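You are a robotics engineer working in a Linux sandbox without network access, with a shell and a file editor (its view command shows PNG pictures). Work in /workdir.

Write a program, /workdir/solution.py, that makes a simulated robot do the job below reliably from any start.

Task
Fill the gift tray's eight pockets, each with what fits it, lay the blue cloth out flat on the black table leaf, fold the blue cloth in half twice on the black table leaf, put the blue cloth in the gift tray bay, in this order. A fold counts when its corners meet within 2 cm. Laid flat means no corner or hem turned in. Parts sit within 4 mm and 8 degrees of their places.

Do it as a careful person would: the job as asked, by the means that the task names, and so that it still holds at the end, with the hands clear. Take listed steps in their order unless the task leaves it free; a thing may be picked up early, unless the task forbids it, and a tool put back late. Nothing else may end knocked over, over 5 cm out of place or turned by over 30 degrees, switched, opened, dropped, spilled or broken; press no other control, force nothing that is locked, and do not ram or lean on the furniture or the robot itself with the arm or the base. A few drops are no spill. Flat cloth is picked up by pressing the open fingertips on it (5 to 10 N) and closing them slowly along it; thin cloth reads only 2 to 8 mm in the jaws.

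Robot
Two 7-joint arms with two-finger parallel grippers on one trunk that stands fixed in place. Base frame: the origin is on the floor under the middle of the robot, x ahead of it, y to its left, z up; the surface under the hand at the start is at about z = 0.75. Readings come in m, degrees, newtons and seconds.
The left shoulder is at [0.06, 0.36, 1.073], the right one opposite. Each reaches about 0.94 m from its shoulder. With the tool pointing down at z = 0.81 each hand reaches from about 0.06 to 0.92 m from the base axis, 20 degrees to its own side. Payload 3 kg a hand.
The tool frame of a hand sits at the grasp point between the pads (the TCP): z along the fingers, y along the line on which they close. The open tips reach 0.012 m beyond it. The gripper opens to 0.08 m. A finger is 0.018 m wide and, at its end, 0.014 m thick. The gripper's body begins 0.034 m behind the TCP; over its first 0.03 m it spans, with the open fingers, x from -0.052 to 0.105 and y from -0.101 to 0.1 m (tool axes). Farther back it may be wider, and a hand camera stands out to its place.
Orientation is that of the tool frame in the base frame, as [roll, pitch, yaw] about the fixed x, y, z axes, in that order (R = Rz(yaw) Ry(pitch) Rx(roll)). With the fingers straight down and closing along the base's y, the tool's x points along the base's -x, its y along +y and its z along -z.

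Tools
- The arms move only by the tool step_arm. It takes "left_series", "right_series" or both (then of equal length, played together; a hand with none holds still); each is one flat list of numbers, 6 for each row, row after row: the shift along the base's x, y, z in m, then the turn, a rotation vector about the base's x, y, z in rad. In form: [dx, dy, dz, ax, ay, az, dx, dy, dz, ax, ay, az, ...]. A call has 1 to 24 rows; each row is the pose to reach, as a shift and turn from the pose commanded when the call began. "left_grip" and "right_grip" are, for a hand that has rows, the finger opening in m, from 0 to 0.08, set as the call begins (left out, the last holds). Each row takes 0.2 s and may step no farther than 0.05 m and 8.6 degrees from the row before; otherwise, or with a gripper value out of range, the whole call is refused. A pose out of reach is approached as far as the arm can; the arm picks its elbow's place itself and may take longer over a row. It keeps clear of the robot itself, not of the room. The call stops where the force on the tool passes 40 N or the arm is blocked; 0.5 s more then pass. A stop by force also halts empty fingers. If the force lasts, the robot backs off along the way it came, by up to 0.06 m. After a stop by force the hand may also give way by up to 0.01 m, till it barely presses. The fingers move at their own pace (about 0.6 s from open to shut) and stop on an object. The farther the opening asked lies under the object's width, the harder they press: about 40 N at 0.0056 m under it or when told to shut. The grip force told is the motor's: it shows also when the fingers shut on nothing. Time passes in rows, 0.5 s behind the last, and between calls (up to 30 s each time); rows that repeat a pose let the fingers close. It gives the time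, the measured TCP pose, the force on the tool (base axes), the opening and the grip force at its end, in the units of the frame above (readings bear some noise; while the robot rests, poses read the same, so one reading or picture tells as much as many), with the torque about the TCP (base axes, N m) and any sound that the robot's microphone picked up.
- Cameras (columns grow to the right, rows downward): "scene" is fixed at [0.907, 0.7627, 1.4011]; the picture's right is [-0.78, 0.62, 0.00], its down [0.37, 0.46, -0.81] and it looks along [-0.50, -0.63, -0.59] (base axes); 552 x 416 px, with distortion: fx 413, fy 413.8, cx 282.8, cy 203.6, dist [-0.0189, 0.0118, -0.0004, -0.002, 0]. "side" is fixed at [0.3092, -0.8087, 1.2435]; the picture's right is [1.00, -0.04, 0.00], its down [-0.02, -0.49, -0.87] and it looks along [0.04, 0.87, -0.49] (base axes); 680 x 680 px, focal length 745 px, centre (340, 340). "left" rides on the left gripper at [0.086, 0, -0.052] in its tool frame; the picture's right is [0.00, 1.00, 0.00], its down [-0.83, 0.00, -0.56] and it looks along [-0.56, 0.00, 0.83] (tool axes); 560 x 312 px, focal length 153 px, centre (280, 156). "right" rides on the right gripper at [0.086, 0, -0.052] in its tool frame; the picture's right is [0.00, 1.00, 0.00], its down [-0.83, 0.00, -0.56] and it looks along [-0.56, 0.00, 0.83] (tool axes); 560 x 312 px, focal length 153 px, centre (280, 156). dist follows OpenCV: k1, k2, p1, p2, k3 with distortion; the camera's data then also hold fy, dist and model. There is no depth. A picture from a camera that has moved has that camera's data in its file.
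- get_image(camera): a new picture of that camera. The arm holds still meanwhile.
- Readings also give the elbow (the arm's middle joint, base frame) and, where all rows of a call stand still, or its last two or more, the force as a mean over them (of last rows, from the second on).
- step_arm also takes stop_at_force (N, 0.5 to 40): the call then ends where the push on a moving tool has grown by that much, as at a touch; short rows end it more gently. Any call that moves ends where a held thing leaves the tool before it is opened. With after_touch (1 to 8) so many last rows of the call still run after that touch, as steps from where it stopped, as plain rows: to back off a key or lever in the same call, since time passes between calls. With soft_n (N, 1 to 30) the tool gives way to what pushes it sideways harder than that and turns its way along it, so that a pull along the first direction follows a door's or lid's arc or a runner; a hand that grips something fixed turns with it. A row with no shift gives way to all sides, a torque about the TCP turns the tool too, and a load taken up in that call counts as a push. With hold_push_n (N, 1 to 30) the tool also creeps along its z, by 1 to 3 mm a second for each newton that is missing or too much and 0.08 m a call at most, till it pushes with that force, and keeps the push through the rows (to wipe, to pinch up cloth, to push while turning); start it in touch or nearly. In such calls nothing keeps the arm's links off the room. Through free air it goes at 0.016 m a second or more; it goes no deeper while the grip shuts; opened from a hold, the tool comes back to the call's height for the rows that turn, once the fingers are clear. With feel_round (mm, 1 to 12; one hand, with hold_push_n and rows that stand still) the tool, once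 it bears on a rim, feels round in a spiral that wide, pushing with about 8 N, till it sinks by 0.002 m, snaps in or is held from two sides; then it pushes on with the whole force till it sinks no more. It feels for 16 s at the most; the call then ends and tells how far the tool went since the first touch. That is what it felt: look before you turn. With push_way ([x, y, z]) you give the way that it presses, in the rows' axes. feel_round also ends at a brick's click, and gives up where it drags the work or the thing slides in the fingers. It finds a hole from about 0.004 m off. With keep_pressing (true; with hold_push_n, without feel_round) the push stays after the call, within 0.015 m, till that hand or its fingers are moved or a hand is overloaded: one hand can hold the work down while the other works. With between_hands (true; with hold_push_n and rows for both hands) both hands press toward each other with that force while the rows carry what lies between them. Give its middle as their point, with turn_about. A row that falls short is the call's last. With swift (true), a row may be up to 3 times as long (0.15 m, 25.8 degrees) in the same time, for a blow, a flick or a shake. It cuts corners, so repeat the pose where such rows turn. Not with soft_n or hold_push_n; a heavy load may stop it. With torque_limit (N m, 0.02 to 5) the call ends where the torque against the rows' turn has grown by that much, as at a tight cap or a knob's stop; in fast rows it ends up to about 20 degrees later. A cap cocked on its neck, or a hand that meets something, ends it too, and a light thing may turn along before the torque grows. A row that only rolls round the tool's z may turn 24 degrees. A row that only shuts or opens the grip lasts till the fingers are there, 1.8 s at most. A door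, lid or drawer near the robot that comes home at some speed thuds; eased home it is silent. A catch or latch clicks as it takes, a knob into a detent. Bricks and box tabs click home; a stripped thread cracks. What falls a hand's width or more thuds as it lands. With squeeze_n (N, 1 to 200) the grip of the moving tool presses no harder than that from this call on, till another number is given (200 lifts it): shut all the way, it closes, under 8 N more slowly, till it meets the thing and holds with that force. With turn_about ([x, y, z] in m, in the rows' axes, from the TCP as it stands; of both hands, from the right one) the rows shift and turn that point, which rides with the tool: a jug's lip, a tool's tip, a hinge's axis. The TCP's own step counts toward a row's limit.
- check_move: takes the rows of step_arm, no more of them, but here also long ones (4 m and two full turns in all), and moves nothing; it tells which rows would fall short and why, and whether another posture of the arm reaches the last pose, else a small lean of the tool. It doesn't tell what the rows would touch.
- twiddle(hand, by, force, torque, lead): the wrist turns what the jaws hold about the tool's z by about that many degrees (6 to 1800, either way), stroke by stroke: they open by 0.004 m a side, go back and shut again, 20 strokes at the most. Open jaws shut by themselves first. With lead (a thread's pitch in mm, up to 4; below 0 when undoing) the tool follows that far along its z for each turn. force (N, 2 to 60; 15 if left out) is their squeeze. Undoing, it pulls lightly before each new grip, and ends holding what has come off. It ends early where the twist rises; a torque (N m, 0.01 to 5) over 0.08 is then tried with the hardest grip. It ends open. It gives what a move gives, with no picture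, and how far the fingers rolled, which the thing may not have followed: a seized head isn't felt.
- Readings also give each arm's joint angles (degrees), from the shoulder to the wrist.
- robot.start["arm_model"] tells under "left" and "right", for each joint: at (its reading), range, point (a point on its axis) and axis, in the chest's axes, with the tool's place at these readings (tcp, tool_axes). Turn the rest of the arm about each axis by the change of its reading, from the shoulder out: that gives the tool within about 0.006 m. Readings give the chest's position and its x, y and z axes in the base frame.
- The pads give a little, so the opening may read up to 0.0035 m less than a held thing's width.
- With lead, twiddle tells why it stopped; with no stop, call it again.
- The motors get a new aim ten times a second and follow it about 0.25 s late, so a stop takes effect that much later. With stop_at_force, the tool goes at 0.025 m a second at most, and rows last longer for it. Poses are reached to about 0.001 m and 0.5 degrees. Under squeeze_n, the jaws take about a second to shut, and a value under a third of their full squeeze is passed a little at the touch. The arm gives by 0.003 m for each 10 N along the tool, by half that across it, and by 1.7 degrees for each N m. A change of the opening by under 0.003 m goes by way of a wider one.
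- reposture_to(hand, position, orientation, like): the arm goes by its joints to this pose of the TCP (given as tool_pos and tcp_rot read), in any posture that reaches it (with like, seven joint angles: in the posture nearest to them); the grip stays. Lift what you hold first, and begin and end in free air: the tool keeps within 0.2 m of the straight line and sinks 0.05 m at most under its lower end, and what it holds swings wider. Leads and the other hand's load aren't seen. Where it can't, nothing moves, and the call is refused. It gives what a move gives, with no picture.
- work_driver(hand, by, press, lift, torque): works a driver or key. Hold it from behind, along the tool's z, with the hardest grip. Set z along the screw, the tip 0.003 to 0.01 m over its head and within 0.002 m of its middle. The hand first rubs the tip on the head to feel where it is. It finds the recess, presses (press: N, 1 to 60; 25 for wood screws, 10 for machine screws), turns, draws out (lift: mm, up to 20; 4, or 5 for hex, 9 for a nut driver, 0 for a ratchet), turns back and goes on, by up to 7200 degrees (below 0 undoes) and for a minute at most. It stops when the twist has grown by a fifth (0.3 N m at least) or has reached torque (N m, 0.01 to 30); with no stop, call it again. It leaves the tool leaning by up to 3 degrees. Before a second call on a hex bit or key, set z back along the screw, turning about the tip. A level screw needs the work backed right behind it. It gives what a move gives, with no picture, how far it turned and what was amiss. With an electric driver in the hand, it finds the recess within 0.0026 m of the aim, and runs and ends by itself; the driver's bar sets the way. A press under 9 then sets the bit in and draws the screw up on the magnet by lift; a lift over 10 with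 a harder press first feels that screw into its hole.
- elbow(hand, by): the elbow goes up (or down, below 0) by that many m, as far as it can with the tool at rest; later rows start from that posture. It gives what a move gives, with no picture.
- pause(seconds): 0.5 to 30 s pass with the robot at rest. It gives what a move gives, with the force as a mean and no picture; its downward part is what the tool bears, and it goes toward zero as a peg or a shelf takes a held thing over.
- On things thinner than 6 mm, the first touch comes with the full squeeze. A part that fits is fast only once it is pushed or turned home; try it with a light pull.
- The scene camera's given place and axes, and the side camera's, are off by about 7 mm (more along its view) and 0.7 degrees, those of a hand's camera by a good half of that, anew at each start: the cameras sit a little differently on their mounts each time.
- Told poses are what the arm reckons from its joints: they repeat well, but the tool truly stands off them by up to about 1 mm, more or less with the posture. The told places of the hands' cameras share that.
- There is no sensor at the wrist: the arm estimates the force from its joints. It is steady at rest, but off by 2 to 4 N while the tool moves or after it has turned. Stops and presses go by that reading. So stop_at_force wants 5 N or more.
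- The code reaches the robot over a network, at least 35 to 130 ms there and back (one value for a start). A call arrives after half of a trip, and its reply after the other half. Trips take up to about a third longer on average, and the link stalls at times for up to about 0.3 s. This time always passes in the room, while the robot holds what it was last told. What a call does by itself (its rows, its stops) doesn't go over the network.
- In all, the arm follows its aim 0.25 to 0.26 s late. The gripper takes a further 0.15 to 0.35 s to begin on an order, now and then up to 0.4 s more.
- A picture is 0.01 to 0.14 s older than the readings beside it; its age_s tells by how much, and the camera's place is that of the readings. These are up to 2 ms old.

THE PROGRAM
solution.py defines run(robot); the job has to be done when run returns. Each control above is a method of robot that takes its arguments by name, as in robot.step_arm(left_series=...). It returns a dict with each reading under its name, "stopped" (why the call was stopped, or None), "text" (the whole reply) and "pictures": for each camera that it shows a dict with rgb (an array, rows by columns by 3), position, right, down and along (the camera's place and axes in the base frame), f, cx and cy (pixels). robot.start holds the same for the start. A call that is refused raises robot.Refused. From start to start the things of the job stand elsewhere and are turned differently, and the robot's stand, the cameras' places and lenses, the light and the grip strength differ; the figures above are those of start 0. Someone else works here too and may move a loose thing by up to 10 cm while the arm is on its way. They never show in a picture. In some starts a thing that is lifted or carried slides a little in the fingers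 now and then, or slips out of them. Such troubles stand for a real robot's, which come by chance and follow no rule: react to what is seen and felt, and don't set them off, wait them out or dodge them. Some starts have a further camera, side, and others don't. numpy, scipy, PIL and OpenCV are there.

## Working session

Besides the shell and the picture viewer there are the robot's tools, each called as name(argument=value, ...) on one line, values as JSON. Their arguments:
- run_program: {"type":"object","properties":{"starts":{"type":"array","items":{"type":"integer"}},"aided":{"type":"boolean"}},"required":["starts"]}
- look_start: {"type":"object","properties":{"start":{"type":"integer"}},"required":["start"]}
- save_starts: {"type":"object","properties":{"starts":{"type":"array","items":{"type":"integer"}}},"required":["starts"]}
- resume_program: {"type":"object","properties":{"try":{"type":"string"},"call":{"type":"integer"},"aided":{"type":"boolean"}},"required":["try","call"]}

Start 0 reads:
clock: 0.0
left_tool_pos: [0.472, 0.2941, 0.9978]
left_tcp_rot: [180.0, 0.1, 179.9]
left_force: [0.0, 0.0, 0.0]
left_ft_torque: [0.0, 0.0, 0.0]
left_finger_gap: 0.08
left_finger_force: 0.0
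left_joint angles: [4.0, -16.8, 5.1, 148.6, 2.0, 48.1, 7.5]
left_elbow: [0.0469, 0.354, 1.3991]
right_tool_pos: [0.5681, -0.1868, 1.0874]
right_tcp_rot: [-180.0, 0.0, 180.0]
right_force: [0.0, 0.0, 0.0]
right_ft_torque: [0.0, 0.0, 0.0]
right_finger_gap: 0.08
right_finger_force: 0.1
right_joint angles: [14.2, -2.5, 4.5, 119.1, 0.2, 63.4, 18.6]
right_elbow: [0.125, -0.3368, 1.3919]
chest position: [0.0001, 0.0001, 1.073]
chest axes: [[1.0, -0.0002, 0.0], [0.0002, 1.0, 0.0], [0.0, 0.0, 1.0]]
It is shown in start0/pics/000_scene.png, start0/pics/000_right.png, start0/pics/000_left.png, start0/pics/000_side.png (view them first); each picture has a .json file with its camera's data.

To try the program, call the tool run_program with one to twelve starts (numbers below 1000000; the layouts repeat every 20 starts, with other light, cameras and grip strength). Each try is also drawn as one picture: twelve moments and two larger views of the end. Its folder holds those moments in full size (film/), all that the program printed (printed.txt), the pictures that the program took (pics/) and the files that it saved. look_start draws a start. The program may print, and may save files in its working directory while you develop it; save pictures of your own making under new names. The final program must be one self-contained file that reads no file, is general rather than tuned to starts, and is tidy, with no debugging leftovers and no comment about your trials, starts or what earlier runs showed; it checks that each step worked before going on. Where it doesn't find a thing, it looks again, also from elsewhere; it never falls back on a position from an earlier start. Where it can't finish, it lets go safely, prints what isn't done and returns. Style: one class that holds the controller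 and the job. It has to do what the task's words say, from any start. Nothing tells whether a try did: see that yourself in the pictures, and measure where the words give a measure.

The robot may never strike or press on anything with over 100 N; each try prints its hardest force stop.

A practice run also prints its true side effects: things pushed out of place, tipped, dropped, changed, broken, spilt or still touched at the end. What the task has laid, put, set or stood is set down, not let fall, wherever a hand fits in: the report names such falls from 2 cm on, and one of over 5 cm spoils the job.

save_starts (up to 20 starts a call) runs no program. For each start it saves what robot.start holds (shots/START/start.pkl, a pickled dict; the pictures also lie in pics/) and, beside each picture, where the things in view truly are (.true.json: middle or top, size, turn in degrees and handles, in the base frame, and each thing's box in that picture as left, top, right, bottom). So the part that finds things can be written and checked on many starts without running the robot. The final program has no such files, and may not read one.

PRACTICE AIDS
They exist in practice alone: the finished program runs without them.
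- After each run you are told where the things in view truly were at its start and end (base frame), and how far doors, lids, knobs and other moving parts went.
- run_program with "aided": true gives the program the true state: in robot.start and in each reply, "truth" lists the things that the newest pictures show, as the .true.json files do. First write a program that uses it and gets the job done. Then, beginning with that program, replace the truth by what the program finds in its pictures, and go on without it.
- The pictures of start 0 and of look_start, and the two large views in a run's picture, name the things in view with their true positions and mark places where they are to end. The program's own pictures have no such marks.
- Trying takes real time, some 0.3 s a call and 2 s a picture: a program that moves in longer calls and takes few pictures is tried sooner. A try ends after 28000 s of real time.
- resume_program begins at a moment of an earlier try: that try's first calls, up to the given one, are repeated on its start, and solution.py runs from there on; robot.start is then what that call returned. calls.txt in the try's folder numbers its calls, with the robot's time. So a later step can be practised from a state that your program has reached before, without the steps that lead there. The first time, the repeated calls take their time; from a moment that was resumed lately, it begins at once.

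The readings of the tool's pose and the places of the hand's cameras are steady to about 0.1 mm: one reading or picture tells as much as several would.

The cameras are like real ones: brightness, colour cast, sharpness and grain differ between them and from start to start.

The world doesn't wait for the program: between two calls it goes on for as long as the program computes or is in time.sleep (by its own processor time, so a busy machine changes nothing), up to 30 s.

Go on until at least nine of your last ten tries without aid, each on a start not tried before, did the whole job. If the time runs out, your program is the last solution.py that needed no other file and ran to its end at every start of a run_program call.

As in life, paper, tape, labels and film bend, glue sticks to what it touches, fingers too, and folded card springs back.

```bash
cd /workdir; ls -laR . | head -50; cat start0/pics/*.json; nproc; free -g; python3 -c "import cv2, scipy, numpy, sys; print(cv2.__version__, scipy.__version__, numpy.__version__, sys.version)"; pip list 2>/dev/null
```

```text
.:
total 16
drwxr-xr-x  4 agent agent 4096 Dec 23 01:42 .
drwxr-xr-x 22 root  root  4096 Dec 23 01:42 ..
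drwxr-xr-x  2 agent agent 4096 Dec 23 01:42 pics
drwxr-xr-x  3 agent agent 4096 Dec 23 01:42 start0

./pics:
total 8
drwxr-xr-x 2 agent agent 4096 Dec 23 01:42 .
drwxr-xr-x 4 agent agent 4096 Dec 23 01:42 ..

./start0:
total 12
drwxr-xr-x 3 agent agent 4096 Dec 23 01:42 .
drwxr-xr-x 4 agent agent 4096 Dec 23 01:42 ..
drwxr-xr-x 2 agent agent 4096 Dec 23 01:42 pics

./start0/pics:
total 1424
drwxr-xr-x 2 agent agent   4096 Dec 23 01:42 .
drwxr-xr-x 3 agent agent   4096 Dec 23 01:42 ..
-rw-r--r-- 1 agent agent    195 Jan  1  1970 000_left.json
-rw-r--r-- 1 agent agent 260028 Jan  1  1970 000_left.png
-rw-r--r-- 1 agent agent    196 Jan  1  1970 000_right.json
-rw-r--r-- 1 agent agent 240043 Jan  1  1970 000_right.png
-rw-r--r-- 1 agent agent    276 Jan  1  1970 000_scene.json
-rw-r--r-- 1 agent agent 377666 Jan  1  1970 000_scene.png
-rw-r--r-- 1 agent agent    199 Jan  1  1970 000_side.json
-rw-r--r-- 1 agent agent 547093 Jan  1  1970 000_side.png
{"position": [0.3856, 0.2941, 1.05], "right": [0.0026, 1.0, -0.0005], "down": [0.8256, -0.0019, 0.5643], "along": [0.5643, -0.0019, -0.8256], "f": 152.9, "cx": 280.0, "cy": 156.0, "age_s": 0.116}{"position": [0.4808, -0.187, 1.1396], "right": [0.0012, 1.0, -0.0005], "down": [0.8264, -0.0006, 0.5632], "along": [0.5632, -0.001, -0.8264], "f": 152.9, "cx": 280.0, "cy": 156.0, "age_s": 0.103}{"position": [0.907, 0.7627, 1.4011], "right": [-0.7827, 0.6224, 0.0], "down": [0.3665, 0.4609, -0.8083], "along": [-0.5031, -0.6327, -0.5888], "f": 413.0, "cx": 282.8, "cy": 203.6, "fy": 413.8, "dist": [-0.0189, 0.0118, -0.0004, -0.002, 0], "model": "radial", "age_s": 0.123}{"position": [0.3092, -0.8087, 1.2435], "right": [0.9991, -0.0426, 0.0], "down": [-0.0207, -0.4862, -0.8736], "along": [0.0372, 0.8728, -0.4867], "f": 745.3, "cx": 340.0, "cy":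 340.0, "age_s": 0.103}2
               total        used        free      shared  buff/cache   available
Mem:               3           0           3           0           0           3
Swap:              0           0           0
4.12.0 1.16.1 2.3.5 3.13.15 (main, Aug  5 2026, 12:25:43) [GCC 15.3.0]
```

View /workdir/start0/pics/000_scene.png

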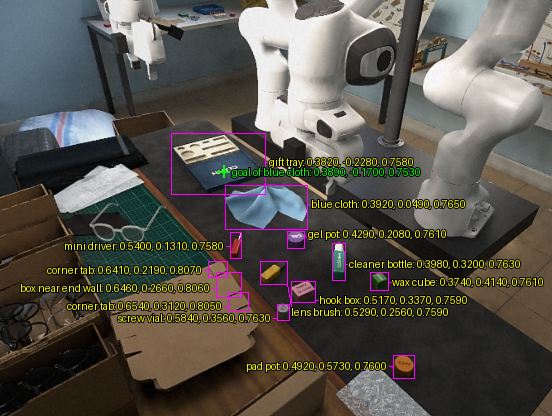

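View /workdir/start0/pics/000_right.png

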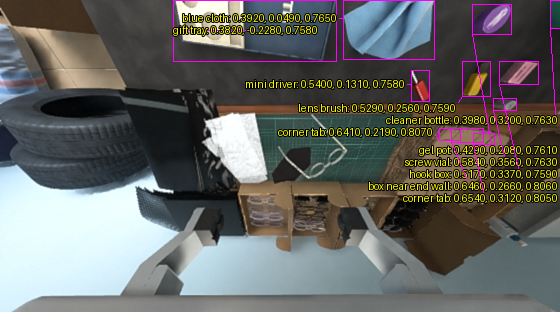

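View /workdir/start0/pics/000_left.png

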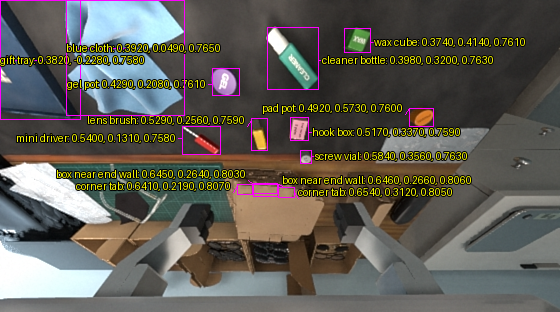

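View /workdir/start0/pics/000_side.png

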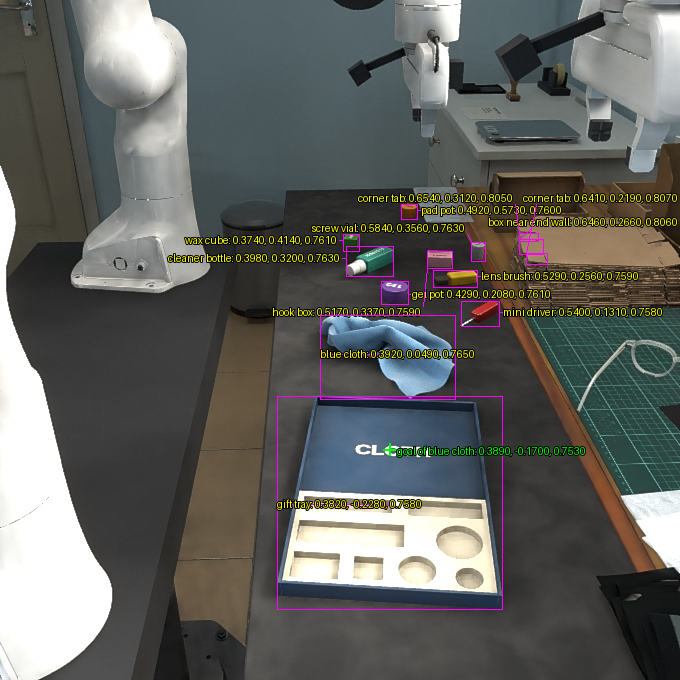

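save_starts(starts=[0,1,2,3,4,5,6,7,8,9,10,11,12,13,14,15,16,17,18,19])

```text
shots/0: start.pkl, pics/000_scene.true.json, pics/000_right.true.json, pics/000_left.true.json, pics/000_side.true.json
shots/1: start.pkl, pics/000_scene.true.json, pics/000_right.true.json, pics/000_left.true.json, pics/000_side.true.json
shots/2: start.pkl, pics/000_scene.true.json, pics/000_right.true.json, pics/000_left.true.json, pics/000_side.true.json
shots/3: start.pkl, pics/000_scene.true.json, pics/000_right.true.json, pics/000_left.true.json, pics/000_side.true.json
shots/4: start.pkl, pics/000_scene.true.json, pics/000_right.true.json, pics/000_left.true.json, pics/000_side.true.json
shots/5: start.pkl, pics/000_scene.true.json, pics/000_right.true.json, pics/000_left.true.json, pics/000_side.true.json
shots/6: start.pkl, pics/000_scene.true.json, pics/000_right.true.json, pics/000_left.true.json, pics/000_side.true.json
shots/7: start.pkl, pics/000_scene.true.json, pics/000_right.true.json, pics/000_left.true.json, pics/000_side.true.json
shots/8: start.pkl, pics/000_scene.true.json, pics/000_right.true.json, pics/000_left.true.json, pics/000_side.true.json
shots/9: start.pkl, pics/000_scene.true.json, pics/000_right.true.json, pics/000_left.true.json, pics/000_side.true.json
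shots/10: start.pkl, pics/000_scene.true.json, pics/000_right.true.json, pics/000_left.true.json, pics/000_side.true.json
shots/11: start.pkl, pics/000_scene.true.json, pics/000_right.true.json, pics/000_left.true.json, pics/000_side.true.json
shots/12: start.pkl, pics/000_scene.true.json, pics/000_right.true.json, pics/000_left.true.json, pics/000_side.true.json
shots/13: start.pkl, pics/000_scene.true.json, pics/000_right.true.json, pics/000_left.true.json, pics/000_side.true.json
shots/14: start.pkl, pics/000_scene.true.json, pics/000_right.true.json, pics/000_left.true.json, pics/000_side.true.json
shots/15: start.pkl, pics/000_scene.true.json, pics/000_right.true.json, pics/000_left.true.json, pics/000_side.true.json
shots/16: start.pkl, pics/000_scene.true.json, pics/000_right.true.json, pics/000_left.true.json, pics/000_side.true.json
shots/17: start.pkl, pics/000_scene.true.json, pics/000_right.true.json, pics/000_left.true.json, pics/000_side.true.json
shots/18: start.pkl, pics/000_scene.true.json, pics/000_right.true.json, pics/000_left.true.json, pics/000_side.true.json
shots/19: start.pkl, pics/000_scene.true.json, pics/000_right.true.json, pics/000_left.true.json, pics/000_side.true.json
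```

```bash
cd /workdir; ls -R shots/0; cat shots/0/pics/000_scene.true.json; echo; cat shots/0/pics/000_side.true.json; python3 -c "
import pickle
d=pickle.load(open('shots/0/start.pkl','rb'))
for k,v in d.items():
    if k=='pictures':
        for c,p in v.items(): print(c,{a:(b.shape if hasattr(b,'shape') else b) for a,b in p.items()})
    else: print(k,':',v)
"
```

```text
shots/0:
pics
start.pkl

shots/0/pics:
000_left.json
000_left.png
000_left.true.json
000_right.json
000_right.png
000_right.true.json
000_scene.json
000_scene.png
000_scene.true.json
000_side.json
000_side.png
000_side.true.json
{"time_s": 0.0, "things": [{"name": "gift tray", "centre": [0.382, -0.228, 0.758], "size": [0.186, 0.284, 0.016], "yaw": -7.0, "tilt": 0, "foot_top_z": [0.75, 0.766], "box": [171, 133, 265, 194]}, {"name": "cleaner bottle", "centre": [0.398, 0.32, 0.763], "size": [0.096, 0.026, 0.026], "yaw": -135.0, "tilt": 0, "foot_top_z": [0.75, 0.776], "box": [332, 243, 345, 280]}, {"name": "mini driver", "centre": [0.54, 0.131, 0.758], "size": [0.084, 0.016, 0.016], "yaw": -135.0, "tilt": 0, "foot_top_z": [0.75, 0.766], "box": [230, 232, 241, 258]}, {"name": "lens brush", "centre": [0.529, 0.256, 0.759], "size": [0.068, 0.02, 0.018], "yaw": -170.0, "tilt": 0, "foot_top_z": [0.75, 0.768], "box": [260, 261, 287, 284]}, {"name": "gel pot", "centre": [0.429, 0.208, 0.761], "size": [0.04, 0.04, 0.022], "yaw": -27.0, "tilt": 0, "foot_top_z": [0.75, 0.772], "box": [287, 231, 304, 248]}, {"name": "pad pot", "centre": [0.492, 0.573, 0.76], "size": [0.031, 0.031, 0.02], "yaw": -49.0, "tilt": 0, "foot_top_z": [0.75, 0.77], "box": [393, 355, 414, 378]}, {"name": "screw vial", "centre": [0.584, 0.356, 0.763], "size": [0.022, 0.022, 0.026], "yaw": 23.0, "tilt": 0, "foot_top_z": [0.75, 0.776], "box":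 [277, 304, 289, 320]}, {"name": "hook box", "centre": [0.517, 0.337, 0.759], "size": [0.04, 0.028, 0.018], "yaw": -8.0, "tilt": 0, "foot_top_z": [0.75, 0.768], "box": [291, 281, 315, 302]}, {"name": "wax cube", "centre": [0.374, 0.414, 0.761], "size": [0.024, 0.024, 0.022], "yaw": -104.0, "tilt": 0, "foot_top_z": [0.75, 0.772], "box": [370, 272, 388, 290]}, {"name": "blue cloth", "centre": [0.392, 0.049, 0.765], "corners": [[0.489, 0.042, 0.751], [0.362, 0.155, 0.751], [0.315, 0.103, 0.751], [0.42, -0.065, 0.751]], "top_z": 0.803, "own_corners": [[0.362, 0.155, 0.751], [0.368, 0.041, 0.75], [0.42, -0.065, 0.751], [0.458, 0.119, 0.751]], "lies_open": 0.35, "box": [225, 185, 307, 229]}, {"name": "black table leaf", "top": [0.418, 0.1, 0.75], "size": [1.28, 0.32], "yaw": -90.0}, {"name": "gift tray bay", "top": [0.389, -0.17, 0.753], "size": [0.176, 0.158], "yaw": -7.0}, {"name": "box near end wall", "centre": [0.646, 0.266, 0.806], "moves": "turns", "axis": [0.14, 0.99, -0.01], "pivot": [0.669, 0.32, 0.805], "now": 3.0, "shut_open": [0.0, 90.0], "box": [216, 272, 241, 297]}, {"name": "box near end wall", "centre": [0.645, 0.264, 0.803], "moves": "turns", "axis": [0.13, 0.99, -0.01], "pivot": [0.668, 0.318, 0.803], "now": 0.0, "shut_open": [0.0, 90.0]}, {"name": "corner tab", "centre": [0.641, 0.219, 0.807], "moves": "turns", "axis": [0.14, 0.99, -0.01], "pivot": [0.671, 0.319, 0.805], "now": 5.0, "shut_open": [0.0, 90.0], "box": [208, 261, 227, 277]}, {"name": "corner tab", "centre": [0.654, 0.312, 0.805], "moves": "turns", "axis": [0.14, 0.99, -0.01], "pivot": [0.671, 0.319, 0.805], "now": 0.0, "shut_open": [0.0, 90.0], "box": [228, 292, 248, 310]}]}
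{"time_s": 0.0, "things": [{"name": "gift tray", "centre": [0.382, -0.228, 0.758], "size": [0.186, 0.284, 0.016], "yaw": -7.0, "tilt": 0, "foot_top_z": [0.75, 0.766], "box": [277, 396, 502, 609]}, {"name": "cleaner bottle", "centre": [0.398, 0.32, 0.763], "size": [0.096, 0.026, 0.026], "yaw": -135.0, "tilt": 0, "foot_top_z": [0.75, 0.776], "box": [346, 246, 393, 276]}, {"name": "mini driver", "centre": [0.54, 0.131, 0.758], "size": [0.084, 0.016, 0.016], "yaw": -135.0, "tilt": 0, "foot_top_z": [0.75, 0.766], "box": [461, 301, 499, 326]}, {"name": "lens brush", "centre": [0.529, 0.256, 0.759], "size": [0.068, 0.02, 0.018], "yaw": -170.0, "tilt": 0, "foot_top_z": [0.75, 0.768], "box": [433, 270, 477, 287]}, {"name": "gel pot", "centre": [0.429, 0.208, 0.761], "size": [0.04, 0.04, 0.022], "yaw": -27.0, "tilt": 0, "foot_top_z": [0.75, 0.772], "box": [381, 281, 408, 304]}, {"name": "pad pot", "centre": [0.492, 0.573, 0.76], "size": [0.031, 0.031, 0.02], "yaw": -49.0, "tilt": 0, "foot_top_z": [0.75, 0.77], "box": [401, 204, 417, 219]}, {"name": "screw vial", "centre": [0.584, 0.356, 0.763], "size": [0.022, 0.022, 0.026], "yaw": 23.0, "tilt": 0, "foot_top_z": [0.75, 0.776], "box": [471, 242, 485, 261]}, {"name": "hook box", "centre": [0.517, 0.337, 0.759], "size": [0.04, 0.028, 0.018], "yaw": -8.0, "tilt": 0, "foot_top_z": [0.75, 0.768], "box": [427, 251, 452, 268]}, {"name": "wax cube", "centre": [0.374, 0.414, 0.761], "size": [0.024, 0.024, 0.022], "yaw": -104.0, "tilt": 0, "foot_top_z": [0.75, 0.772], "box": [343, 234, 359, 251]}, {"name": "blue cloth", "centre": [0.392, 0.049, 0.765], "corners": [[0.489, 0.042, 0.751], [0.362, 0.155, 0.751], [0.315, 0.103, 0.751], [0.42, -0.065, 0.751]], "top_z": 0.803, "own_corners": [[0.362, 0.155, 0.751], [0.368, 0.041, 0.75], [0.42, -0.065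, 0.751], [0.458, 0.119, 0.751]], "lies_open": 0.35, "box": [320, 315, 455, 399]}, {"name": "black table leaf", "top": [0.418, 0.1, 0.75], "size": [1.28, 0.32], "yaw": -90.0}, {"name": "gift tray bay", "top": [0.389, -0.17, 0.753], "size": [0.176, 0.158], "yaw": -7.0}, {"name": "box near end wall", "centre": [0.646, 0.266, 0.806], "moves": "turns", "axis": [0.14, 0.99, -0.01], "pivot": [0.669, 0.32, 0.805], "now": 3.0, "shut_open": [0.0, 90.0], "box": [519, 239, 543, 254]}, {"name": "box near end wall", "centre": [0.645, 0.264, 0.803], "moves": "turns", "axis": [0.13, 0.99, -0.01], "pivot": [0.668, 0.318, 0.803], "now": 0.0, "shut_open": [0.0, 90.0]}, {"name": "corner tab", "centre": [0.641, 0.219, 0.807], "moves": "turns", "axis": [0.14, 0.99, -0.01], "pivot": [0.671, 0.319, 0.805], "now": 5.0, "shut_open": [0.0, 90.0], "box": [526, 253, 547, 264]}, {"name": "corner tab", "centre": [0.654, 0.312, 0.805], "moves": "turns", "axis": [0.14, 0.99, -0.01], "pivot": [0.671, 0.319, 0.805], "now": 0.0, "shut_open": [0.0, 90.0], "box": [519, 233, 538, 241]}]}stopped : None
text : clock: 0.0
left_tool_pos: [0.472, 0.2941, 0.9978]
left_tcp_rot: [180.0, 0.1, 179.9]
left_force: [0.0, 0.0, 0.0]
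left_ft_torque: [0.0, 0.0, 0.0]
left_finger_gap: 0.08
left_finger_force: 0.0
left_joint angles: [4.0, -16.8, 5.1, 148.6, 2.0, 48.1, 7.5]
left_elbow: [0.0469, 0.354, 1.3991]
right_tool_pos: [0.5681, -0.1868, 1.0874]
right_tcp_rot: [-180.0, 0.0, 180.0]
right_force: [0.0, 0.0, 0.0]
right_ft_torque: [0.0, 0.0, 0.0]
right_finger_gap: 0.08
right_finger_force: 0.1
right_joint angles: [14.2, -2.5, 4.5, 119.1, 0.2, 63.4, 18.6]
right_elbow: [0.125, -0.3368, 1.3919]
chest position: [0.0001, 0.0001, 1.073]
chest axes: [[1.0, -0.0002, 0.0], [0.0002, 1.0, 0.0], [0.0, 0.0, 1.0]]
clock : 0.0
left_tool_pos : [0.472, 0.2941, 0.9978]
left_tcp_rot : [180.0, 0.1, 179.9]
left_force : [0.0, 0.0, 0.0]
left_ft_torque : [0.0, 0.0, 0.0]
left_finger_gap : 0.08
left_finger_force : 0.0
left_joint angles : [4.0, -16.8, 5.1, 148.6, 2.0, 48.1, 7.5]
left_elbow : [0.0469, 0.354, 1.3991]
right_tool_pos : [0.5681, -0.1868, 1.0874]
right_tcp_rot : [-180.0, 0.0, 180.0]
right_force : [0.0, 0.0, 0.0]
right_ft_torque : [0.0, 0.0, 0.0]
right_finger_gap : 0.08
right_finger_force : 0.1
right_joint angles : [14.2, -2.5, 4.5, 119.1, 0.2, 63.4, 18.6]
right_elbow : [0.125, -0.3368, 1.3919]
chest position : [0.0001, 0.0001, 1.073]
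chest axes : [[1.0, -0.0002, 0.0], [0.0002, 1.0, 0.0], [0.0, 0.0, 1.0]]
scene {'position': (3,), 'right': (3,), 'down': (3,), 'along': (3,), 'f': 413.0, 'cx': 282.8, 'cy': 203.6, 'fy': 413.8, 'dist': (5,), 'model': 'radial', 'age_s': 0.123, 'rgb': (416, 552, 3)}
right {'position': (3,), 'right': (3,), 'down': (3,), 'along': (3,), 'f': 152.9, 'cx': 280.0, 'cy': 156.0, 'age_s': 0.103, 'rgb': (312, 560, 3)}
left {'position': (3,), 'right': (3,), 'down': (3,), 'along': (3,), 'f': 152.9, 'cx': 280.0, 'cy': 156.0, 'age_s': 0.116, 'rgb': (312, 560, 3)}
side {'position': (3,), 'right': (3,), 'down': (3,), 'along': (3,), 'f': 745.3, 'cx': 340.0, 'cy': 340.0, 'age_s': 0.103, 'rgb': (680, 680, 3)}
arm_model : {'left': {'at': [4.01, -16.82, 5.13, 148.6, 1.99, 48.1, 7.53], 'range': [[-164.0, 164.0], [-99.0, 99.0], [-164.0, 164.0], [6.0, 174.0], [-164.0, 164.0], [-33.0, 179.0], [-209.0, 119.0]], 'point': [[0.06, 0.36, 0.0], [0.06, 0.36, 0.0], [-0.0312, 0.3664, 0.3025], [0.0468, 0.3535, 0.3263], [0.3845, 0.3056, 0.1316], [0.3845, 0.3056, 0.1316], [0.4719, 0.2939, 0.0247]], 'axis': [[0.0, 0.0, -1.0], [0.07, 0.9975, 0.0], [0.2886, -0.0202, -0.9572], [0.1551, 0.9876, 0.0259], [-0.7386, 0.0985, 0.6669], [0.1322, 0.9912, 0.0], [-0.0013, 0.0002, 1.0]], 'slides': [False, False, False, False, False, False, False], 'tcp': [0.472, 0.2939, -0.0753], 'tool_axes': [[-1.0, 0.0011, -0.0013], [0.0011, 1.0, -0.0002], [0.0013, -0.0002, -1.0]]}, 'right': {'at': [14.25, -2.52, 4.51, 119.08, 0.22, 63.42, 18.64], 'range': [[-164.0, 164.0], [-99.0, 99.0], [-164.0, 164.0], [6.0, 174.0], [-164.0, 164.0], [-33.0, 179.0], [-209.0, 119.0]], 'point': [[0.06, -0.36, 0.0], [0.06, -0.36, 0.0], [0.0465, -0.3634, 0.3157], [0.1246, -0.3369, 0.3193], [0.4848, -0.2149, 0.2213], [0.4848, -0.2149, 0.2213], [0.5682, -0.1868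, 0.1143]], 'axis': [[0.0, 0.0, 1.0], [-0.2462, 0.9692, 0.0], [-0.0426, -0.0108, 0.999], [-0.3215, 0.9469, -0.0035], [0.8474, 0.2861, -0.4473], [-0.3198, 0.9475, 0.0001], [0.0001, 0.0001, -1.0]], 'slides': [False, False, False, False, False, False, False], 'tcp': [0.5682, -0.1868, 0.0143], 'tool_axes': [[-1.0, -0.0002, 0.0], [-0.0002, 1.0, 0.0001], [0.0001, 0.0001, -1.0]]}}
```

```bash
cd /workdir; mkdir -p tmp; cat > tools_a.py <<'E'
import pickle, json, glob, numpy as np, cv2
def truth(s):
    T={}
    for f in glob.glob(f'shots/{s}/pics/*.true.json'):
        for t in json.load(open(f))['things']: T[t['name']]=t
    return T
def start(s): return pickle.load(open(f'shots/{s}/start.pkl','rb'))
E
python3 -c "
from tools_a import *
for s in range(20):
    T=truth(s); d=start(s)
    print('==',s, d['left_tool_pos'],d['left_tcp_rot'],d['right_tool_pos'],d['right_tcp_rot'],d['chest position'], d['scene']['position'], 'side' in d and d['side']['position'])
    for n,t in T.items():
        if 'moves' in t: continue
        print('   ',n,{k:v for k,v in t.items() if k not in('name','box','tilt','corners')})
" | sed "s/'//g" | head -150
python3 -c "
from tools_a import *
for cam,sz in (('scene',(552,416)),('side',(500,500)),('left',(560,312)),('right',(560,312))):
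  for part in range(2):
    ims=[]
    for s in range(part*10,part*10+10):
        d=start(s)
        im=cv2.resize(d[cam]['rgb'],sz)[...,::-1].copy() if cam in d else np.zeros((sz[1],sz[0],3),np.uint8)
        cv2.putText(im,str(s),(5,25),0,0.8,(0,255,255),2); ims.append(im)
    ims+= [ims[0]*0]*2
    cv2.imwrite(f'tmp/all_{cam}{part}.png',np.vstack([np.hstack(ims[i*3:i*3+3]) for i in range(4)]))
"
```

```text
Traceback (most recent call last):
  File "<string>", line 5, in <module>
    print('==',s, d['left_tool_pos'],d['left_tcp_rot'],d['right_tool_pos'],d['right_tcp_rot'],d['chest position'], d['scene']['position'], 'side' in d and d['side']['position'])
                                                                                                                   ~^^^^^^^^^
KeyError: 'scene'
```

View /workdir/tmp/all_scene0.png

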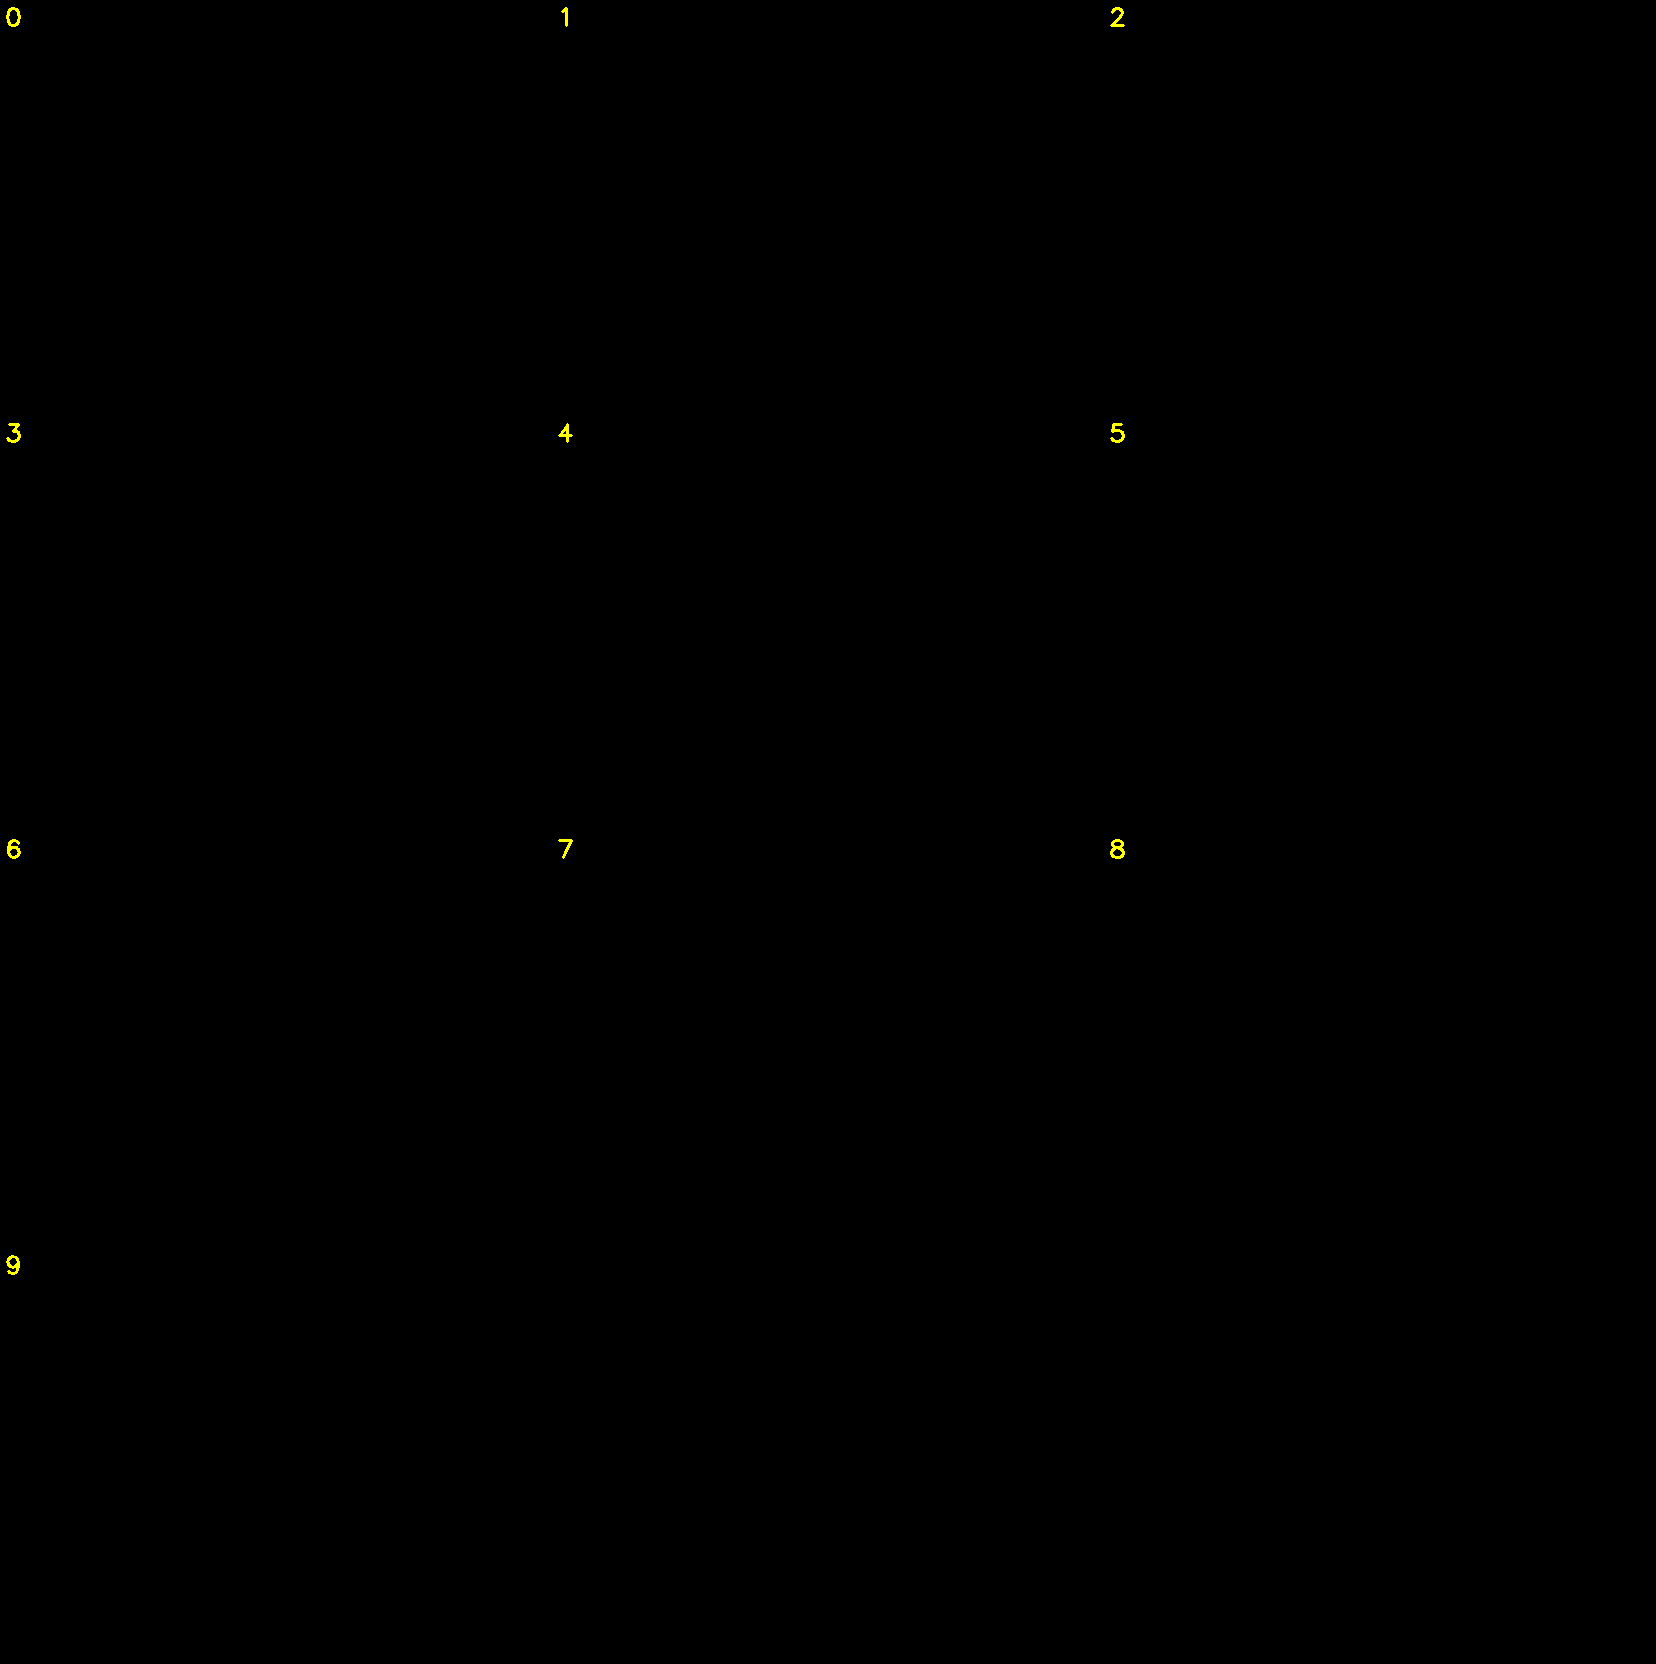

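```bash
cd /workdir; python3 -c "
from tools_a import *
for s in range(20):
    T=truth(s); d=start(s); P=d['pictures']
    print('==',s, d['left_tool_pos'],d['right_tool_pos'],d['chest position'][2], P['scene']['position'],P['scene']['rgb'].shape, 'side' in P, P['left']['f'],P['left']['rgb'].shape)
    for n in ('gift tray','black table leaf','gift tray bay','blue cloth'):
        t=T[n]
        print('   ',n,[v for k,v in t.items() if k not in('name','box','tilt','corners','own_corners','foot_top_z')])
" | sed "s/'//g" | head -150
python3 -c "
from tools_a import *
for cam,sz in (('scene',(552,416)),('side',(500,500)),('left',(560,312)),('right',(560,312))):
  for part in range(2):
    ims=[]
    for s in range(part*10+1,part*10+10):
        d=start(s)['pictures']
        im=cv2.resize(d[cam]['rgb'],sz)[...,::-1].copy() if cam in d else np.zeros((sz[1],sz[0],3),np.uint8)
        cv2.putText(im,str(s),(5,25),0,0.8,(0,255,255),2); ims.append(im)
    cv2.imwrite(f'tmp/all_{cam}{part}.png',np.vstack([np.hstack(ims[i*3:i*3+3]) for i in range(3)]))
"
```

```text
== 0 [0.472, 0.2941, 0.9978] [0.5681, -0.1868, 1.0874] 1.073 [0.907  0.7627 1.4011] (416, 552, 3) True 152.9 (312, 560, 3)
    gift tray [[0.382, -0.228, 0.758], [0.186, 0.284, 0.016], -7.0]
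    black table leaf [[0.418, 0.1, 0.75], [1.28, 0.32], -90.0]
    gift tray bay [[0.389, -0.17, 0.753], [0.176, 0.158], -7.0]
    blue cloth [[0.392, 0.049, 0.765], 0.803, 0.35]
== 1 [0.5196, 0.2132, 1.0922] [0.5611, -0.2785, 1.0391] 1.073 [1.1407 0.4435 1.5138] (416, 552, 3) True 152.9 (312, 560, 3)
    gift tray [[0.601, -0.296, 0.758], [0.186, 0.284, 0.016], -176.0]
    black table leaf [[0.618, 0.0, 0.75], [1.28, 0.32], -90.0]
    gift tray bay [[0.604, -0.355, 0.753], [0.176, 0.158], -176.0]
    blue cloth [[0.561, 0.006, 0.766], 0.799, 0.26]
== 2 [0.547, 0.2044, 1.0272] [0.5063, -0.2649, 1.0068] 1.0731 [ 1.1609 -0.2732  1.5622] (416, 552, 3) True 152.9 (312, 560, 3)
    gift tray [[0.501, -0.394, 0.758], [0.186, 0.284, 0.016], -176.0]
    black table leaf [[0.518, 0.0, 0.75], [1.28, 0.32], -90.0]
    gift tray bay [[0.504, -0.452, 0.753], [0.176, 0.158], -176.0]
    blue cloth [[0.475, -0.06, 0.765], 0.801, 0.36]
== 3 [0.5151, 0.1993, 1.0036] [0.5231, -0.3031, 1.067] 1.073 [ 1.2218 -0.7126  1.7288] (416, 552, 3) True 152.9 (312, 560, 3)
    gift tray [[0.48, -0.348, 0.758], [0.186, 0.284, 0.016], 6.0]
    black table leaf [[0.518, 0.0, 0.75], [1.28, 0.32], -90.0]
    gift tray bay [[0.473, -0.289, 0.753], [0.176, 0.158], 6.0]
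    blue cloth [[0.566, -0.02, 0.765], 0.805, 0.36]
== 4 [0.4861, 0.2092, 1.0188] [0.6109, -0.1904, 1.0827] 1.073 [ 1.1054 -0.2338  1.5613] (416, 552, 3) True 152.9 (312, 560, 3)
    gift tray [[0.431, -0.321, 0.758], [0.186, 0.284, 0.016], 2.0]
    black table leaf [[0.468, 0.05, 0.75], [1.28, 0.32], -90.0]
    gift tray bay [[0.428, -0.262, 0.753], [0.176, 0.158], 2.0]
    blue cloth [[0.447, 0.013, 0.765], 0.803, 0.3]
== 5 [0.5696, 0.2042, 1.0622] [0.5398, -0.1765, 1.0617] 1.073 [ 0.0575 -0.6985  1.448 ] (416, 552, 3) True 152.9 (312, 560, 3)
    gift tray [[0.426, -0.285, 0.758], [0.186, 0.284, 0.016], 166.0]
    black table leaf [[0.468, 0.05, 0.75], [1.28, 0.32], -90.0]
    gift tray bay [[0.411, -0.342, 0.753], [0.176, 0.158], 166.0]
    blue cloth [[0.46, 0.022, 0.764], 0.797, 0.39]
== 6 [0.6258, 0.294, 1.0641] [0.5403, -0.1946, 1.0247] 1.0729 [0.4012 0.7641 1.604 ] (416, 552, 3) True 152.9 (312, 560, 3)
    gift tray [[0.389, -0.338, 0.758], [0.186, 0.284, 0.016], 3.0]
    black table leaf [[0.418, 0.05, 0.75], [1.28, 0.32], -90.0]
    gift tray bay [[0.386, -0.279, 0.753], [0.176, 0.158], 3.0]
    blue cloth [[0.452, 0.026, 0.766], 0.806, 0.31]
== 7 [0.6708, 0.0474, 1.0258] [0.423, -0.3245, 1.0909] 1.0731 [ 0.8841 -0.7788  1.4383] (416, 552, 3) True 152.9 (312, 560, 3)
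    gift tray [[0.396, -0.46, 0.758], [0.186, 0.284, 0.016], 0.0]
    black table leaf [[0.418, -0.05, 0.75], [1.28, 0.32], -90.0]
    gift tray bay [[0.396, -0.401, 0.753], [0.176, 0.158], 0.0]
    blue cloth [[0.386, -0.037, 0.766], 0.802, 0.33]
== 8 [0.4792, 0.0758, 1.0553] [0.4857, -0.3544, 1.0658] 1.0729 [0.6557 0.557  1.7467] (416, 552, 3) True 152.9 (312, 560, 3)
    gift tray [[0.495, -0.509, 0.758], [0.186, 0.284, 0.016], -173.0]
    black table leaf [[0.518, -0.05, 0.75], [1.28, 0.32], -90.0]
    gift tray bay [[0.503, -0.568, 0.753], [0.176, 0.158], -173.0]
    blue cloth [[0.494, -0.054, 0.766], 0.804, 0.37]
== 9 [0.4959, 0.1529, 1.0576] [0.5092, -0.291, 1.0089] 1.0731 [ 0.9235 -0.6362  1.5191] (416, 552, 3) True 152.9 (312, 560, 3)
    gift tray [[0.436, -0.423, 0.758], [0.186, 0.284, 0.016], -3.0]
    black table leaf [[0.468, -0.05, 0.75], [1.28, 0.32], -90.0]
    gift tray bay [[0.439, -0.364, 0.753], [0.176, 0.158], -3.0]
    blue cloth [[0.468, -0.099, 0.767], 0.802, 0.25]
== 10 [0.5593, 0.3083, 1.0468] [0.5016, -0.1284, 1.0913] 1.073 [ 0.0273 -0.7011  1.4236] (416, 552, 3) True 152.9 (312, 560, 3)
    gift tray [[0.44, -0.283, 0.758], [0.186, 0.284, 0.016], 9.0]
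    black table leaf [[0.468, 0.05, 0.75], [1.28, 0.32], -90.0]
    gift tray bay [[0.431, -0.225, 0.753], [0.176, 0.158], 9.0]
    blue cloth [[0.435, 0.018, 0.768], 0.801, 0.28]
== 11 [0.4802, 0.0725, 1.0473] [0.4526, -0.3133, 1.0022] 1.0733 [ 0.9196 -0.6708  1.6145] (416, 552, 3) True 152.9 (312, 560, 3)
    gift tray [[0.606, -0.419, 0.758], [0.186, 0.284, 0.016], -2.0]
    black table leaf [[0.618, -0.1, 0.75], [1.28, 0.32], -90.0]
    gift tray bay [[0.607, -0.36, 0.753], [0.176, 0.158], -2.0]
    blue cloth [[0.574, -0.157, 0.763], 0.797, 0.35]
== 12 [0.5454, 0.259, 1.0405] [0.5767, -0.2171, 1.0248] 1.0728 [ 0.1751 -0.7976  1.4343] (416, 552, 3) True 152.9 (312, 560, 3)
    gift tray [[0.501, -0.36, 0.758], [0.186, 0.284, 0.016], 4.0]
    black table leaf [[0.518, 0.0, 0.75], [1.28, 0.32], -90.0]
    gift tray bay [[0.497, -0.301, 0.753], [0.176, 0.158], 4.0]
    blue cloth [[0.502, -0.055, 0.764], 0.802, 0.34]
== 13 [0.5973, 0.1213, 1.0693] [0.6225, -0.2932, 1.0294] 1.073 [ 0.2115 -0.7533  1.5835] (416, 552, 3) True 152.9 (312, 560, 3)
    gift tray [[0.389, -0.384, 0.758], [0.186, 0.284, 0.016], 1.0]
    black table leaf [[0.418, 0.0, 0.75], [1.28, 0.32], -90.0]
    gift tray bay [[0.388, -0.325, 0.753], [0.176, 0.158], 1.0]
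    blue cloth [[0.467, -0.064, 0.764], 0.795, 0.36]
== 14 [0.6294, 0.197, 1.0526] [0.568, -0.2811, 1.0436] 1.0727 [ 0.9507 -0.5698  1.4618] (416, 552, 3) True 152.9 (312, 560, 3)
    gift tray [[0.384, -0.36, 0.758], [0.186, 0.284, 0.016], -4.0]
    black table leaf [[0.418, 0.0, 0.75], [1.28, 0.32], -90.0]
    gift tray bay [[0.388, -0.301, 0.753], [0.176, 0.158], -4.0]
    blue cloth [[0.377, -0.046, 0.767], 0.81, 0.37]
== 15 [0.479, 0.2662, 1.0338] [0.5904, -0.1692, 1.012] 1.0731 [0.129  0.9118 1.8515] (416, 552, 3) True 152.9 (312, 560, 3)
    gift tray [[0.399, -0.26, 0.758], [0.186, 0.284, 0.016], -2.0]
    black table leaf [[0.418, 0.05, 0.75], [1.28, 0.32], -90.0]
    gift tray bay [[0.401, -0.201, 0.753], [0.176, 0.158], -2.0]
    blue cloth [[0.386, 0.024, 0.764], 0.797, 0.38]
== 16 [0.6083, 0.2299, 1.0681] [0.543, -0.2119, 1.0395] 1.0729 [ 0.9559 -0.38    1.6876] (416, 552, 3) True 152.9 (312, 560, 3)
    gift tray [[0.533, -0.348, 0.758], [0.186, 0.284, 0.016], 0.0]
    black table leaf [[0.568, 0.05, 0.75], [1.28, 0.32], -90.0]
    gift tray bay [[0.533, -0.289, 0.753], [0.176, 0.158], 0.0]
    blue cloth [[0.553, 0.01, 0.764], 0.797, 0.33]
== 17 [0.5313, 0.1489, 1.0757] [0.5074, -0.2558, 0.9909] 1.073 [0.3438 0.6219 1.6398] (416, 552, 3) True 152.9 (312, 560, 3)
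    gift tray [[0.315, -0.347, 0.758], [0.186, 0.284, 0.016], -2.0]
    black table leaf [[0.368, 0.0, 0.75], [1.28, 0.32], -90.0]
    gift tray bay [[0.318, -0.288, 0.753], [0.176, 0.158], -2.0]
    blue cloth [[0.299, -0.014, 0.766], 0.805, 0.35]
== 18 [0.583, 0.1502, 1.0679] [0.4786, -0.3943, 1.0439] 1.0729 [ 1.0798 -0.5141  1.9183] (416, 552, 3) True 152.9 (312, 560, 3)
    gift tray [[0.461, -0.395, 0.758], [0.186, 0.284, 0.016], -1.0]
    black table leaf [[0.468, -0.05, 0.75], [1.28, 0.32], -90.0]
    gift tray bay [[0.462, -0.336, 0.753], [0.176, 0.158], -1.0]
    blue cloth [[0.475, -0.079, 0.764], 0.798, 0.35]
== 19 [0.5243, 0.1294, 1.0544] [0.4442, -0.2579, 1.0948] 1.073 [ 0.8937 -0.5531  1.5887] (416, 552, 3) True 152.9 (312, 560, 3)
    gift tray [[0.58, -0.331, 0.758], [0.186, 0.284, 0.016], 87.0]
    black table leaf [[0.568, -0.05, 0.75], [1.28, 0.32], -90.0]
    gift tray bay [[0.521, -0.328, 0.753], [0.176, 0.158], 87.0]
    blue cloth [[0.56, -0.078, 0.764], 0.796, 0.39]
```

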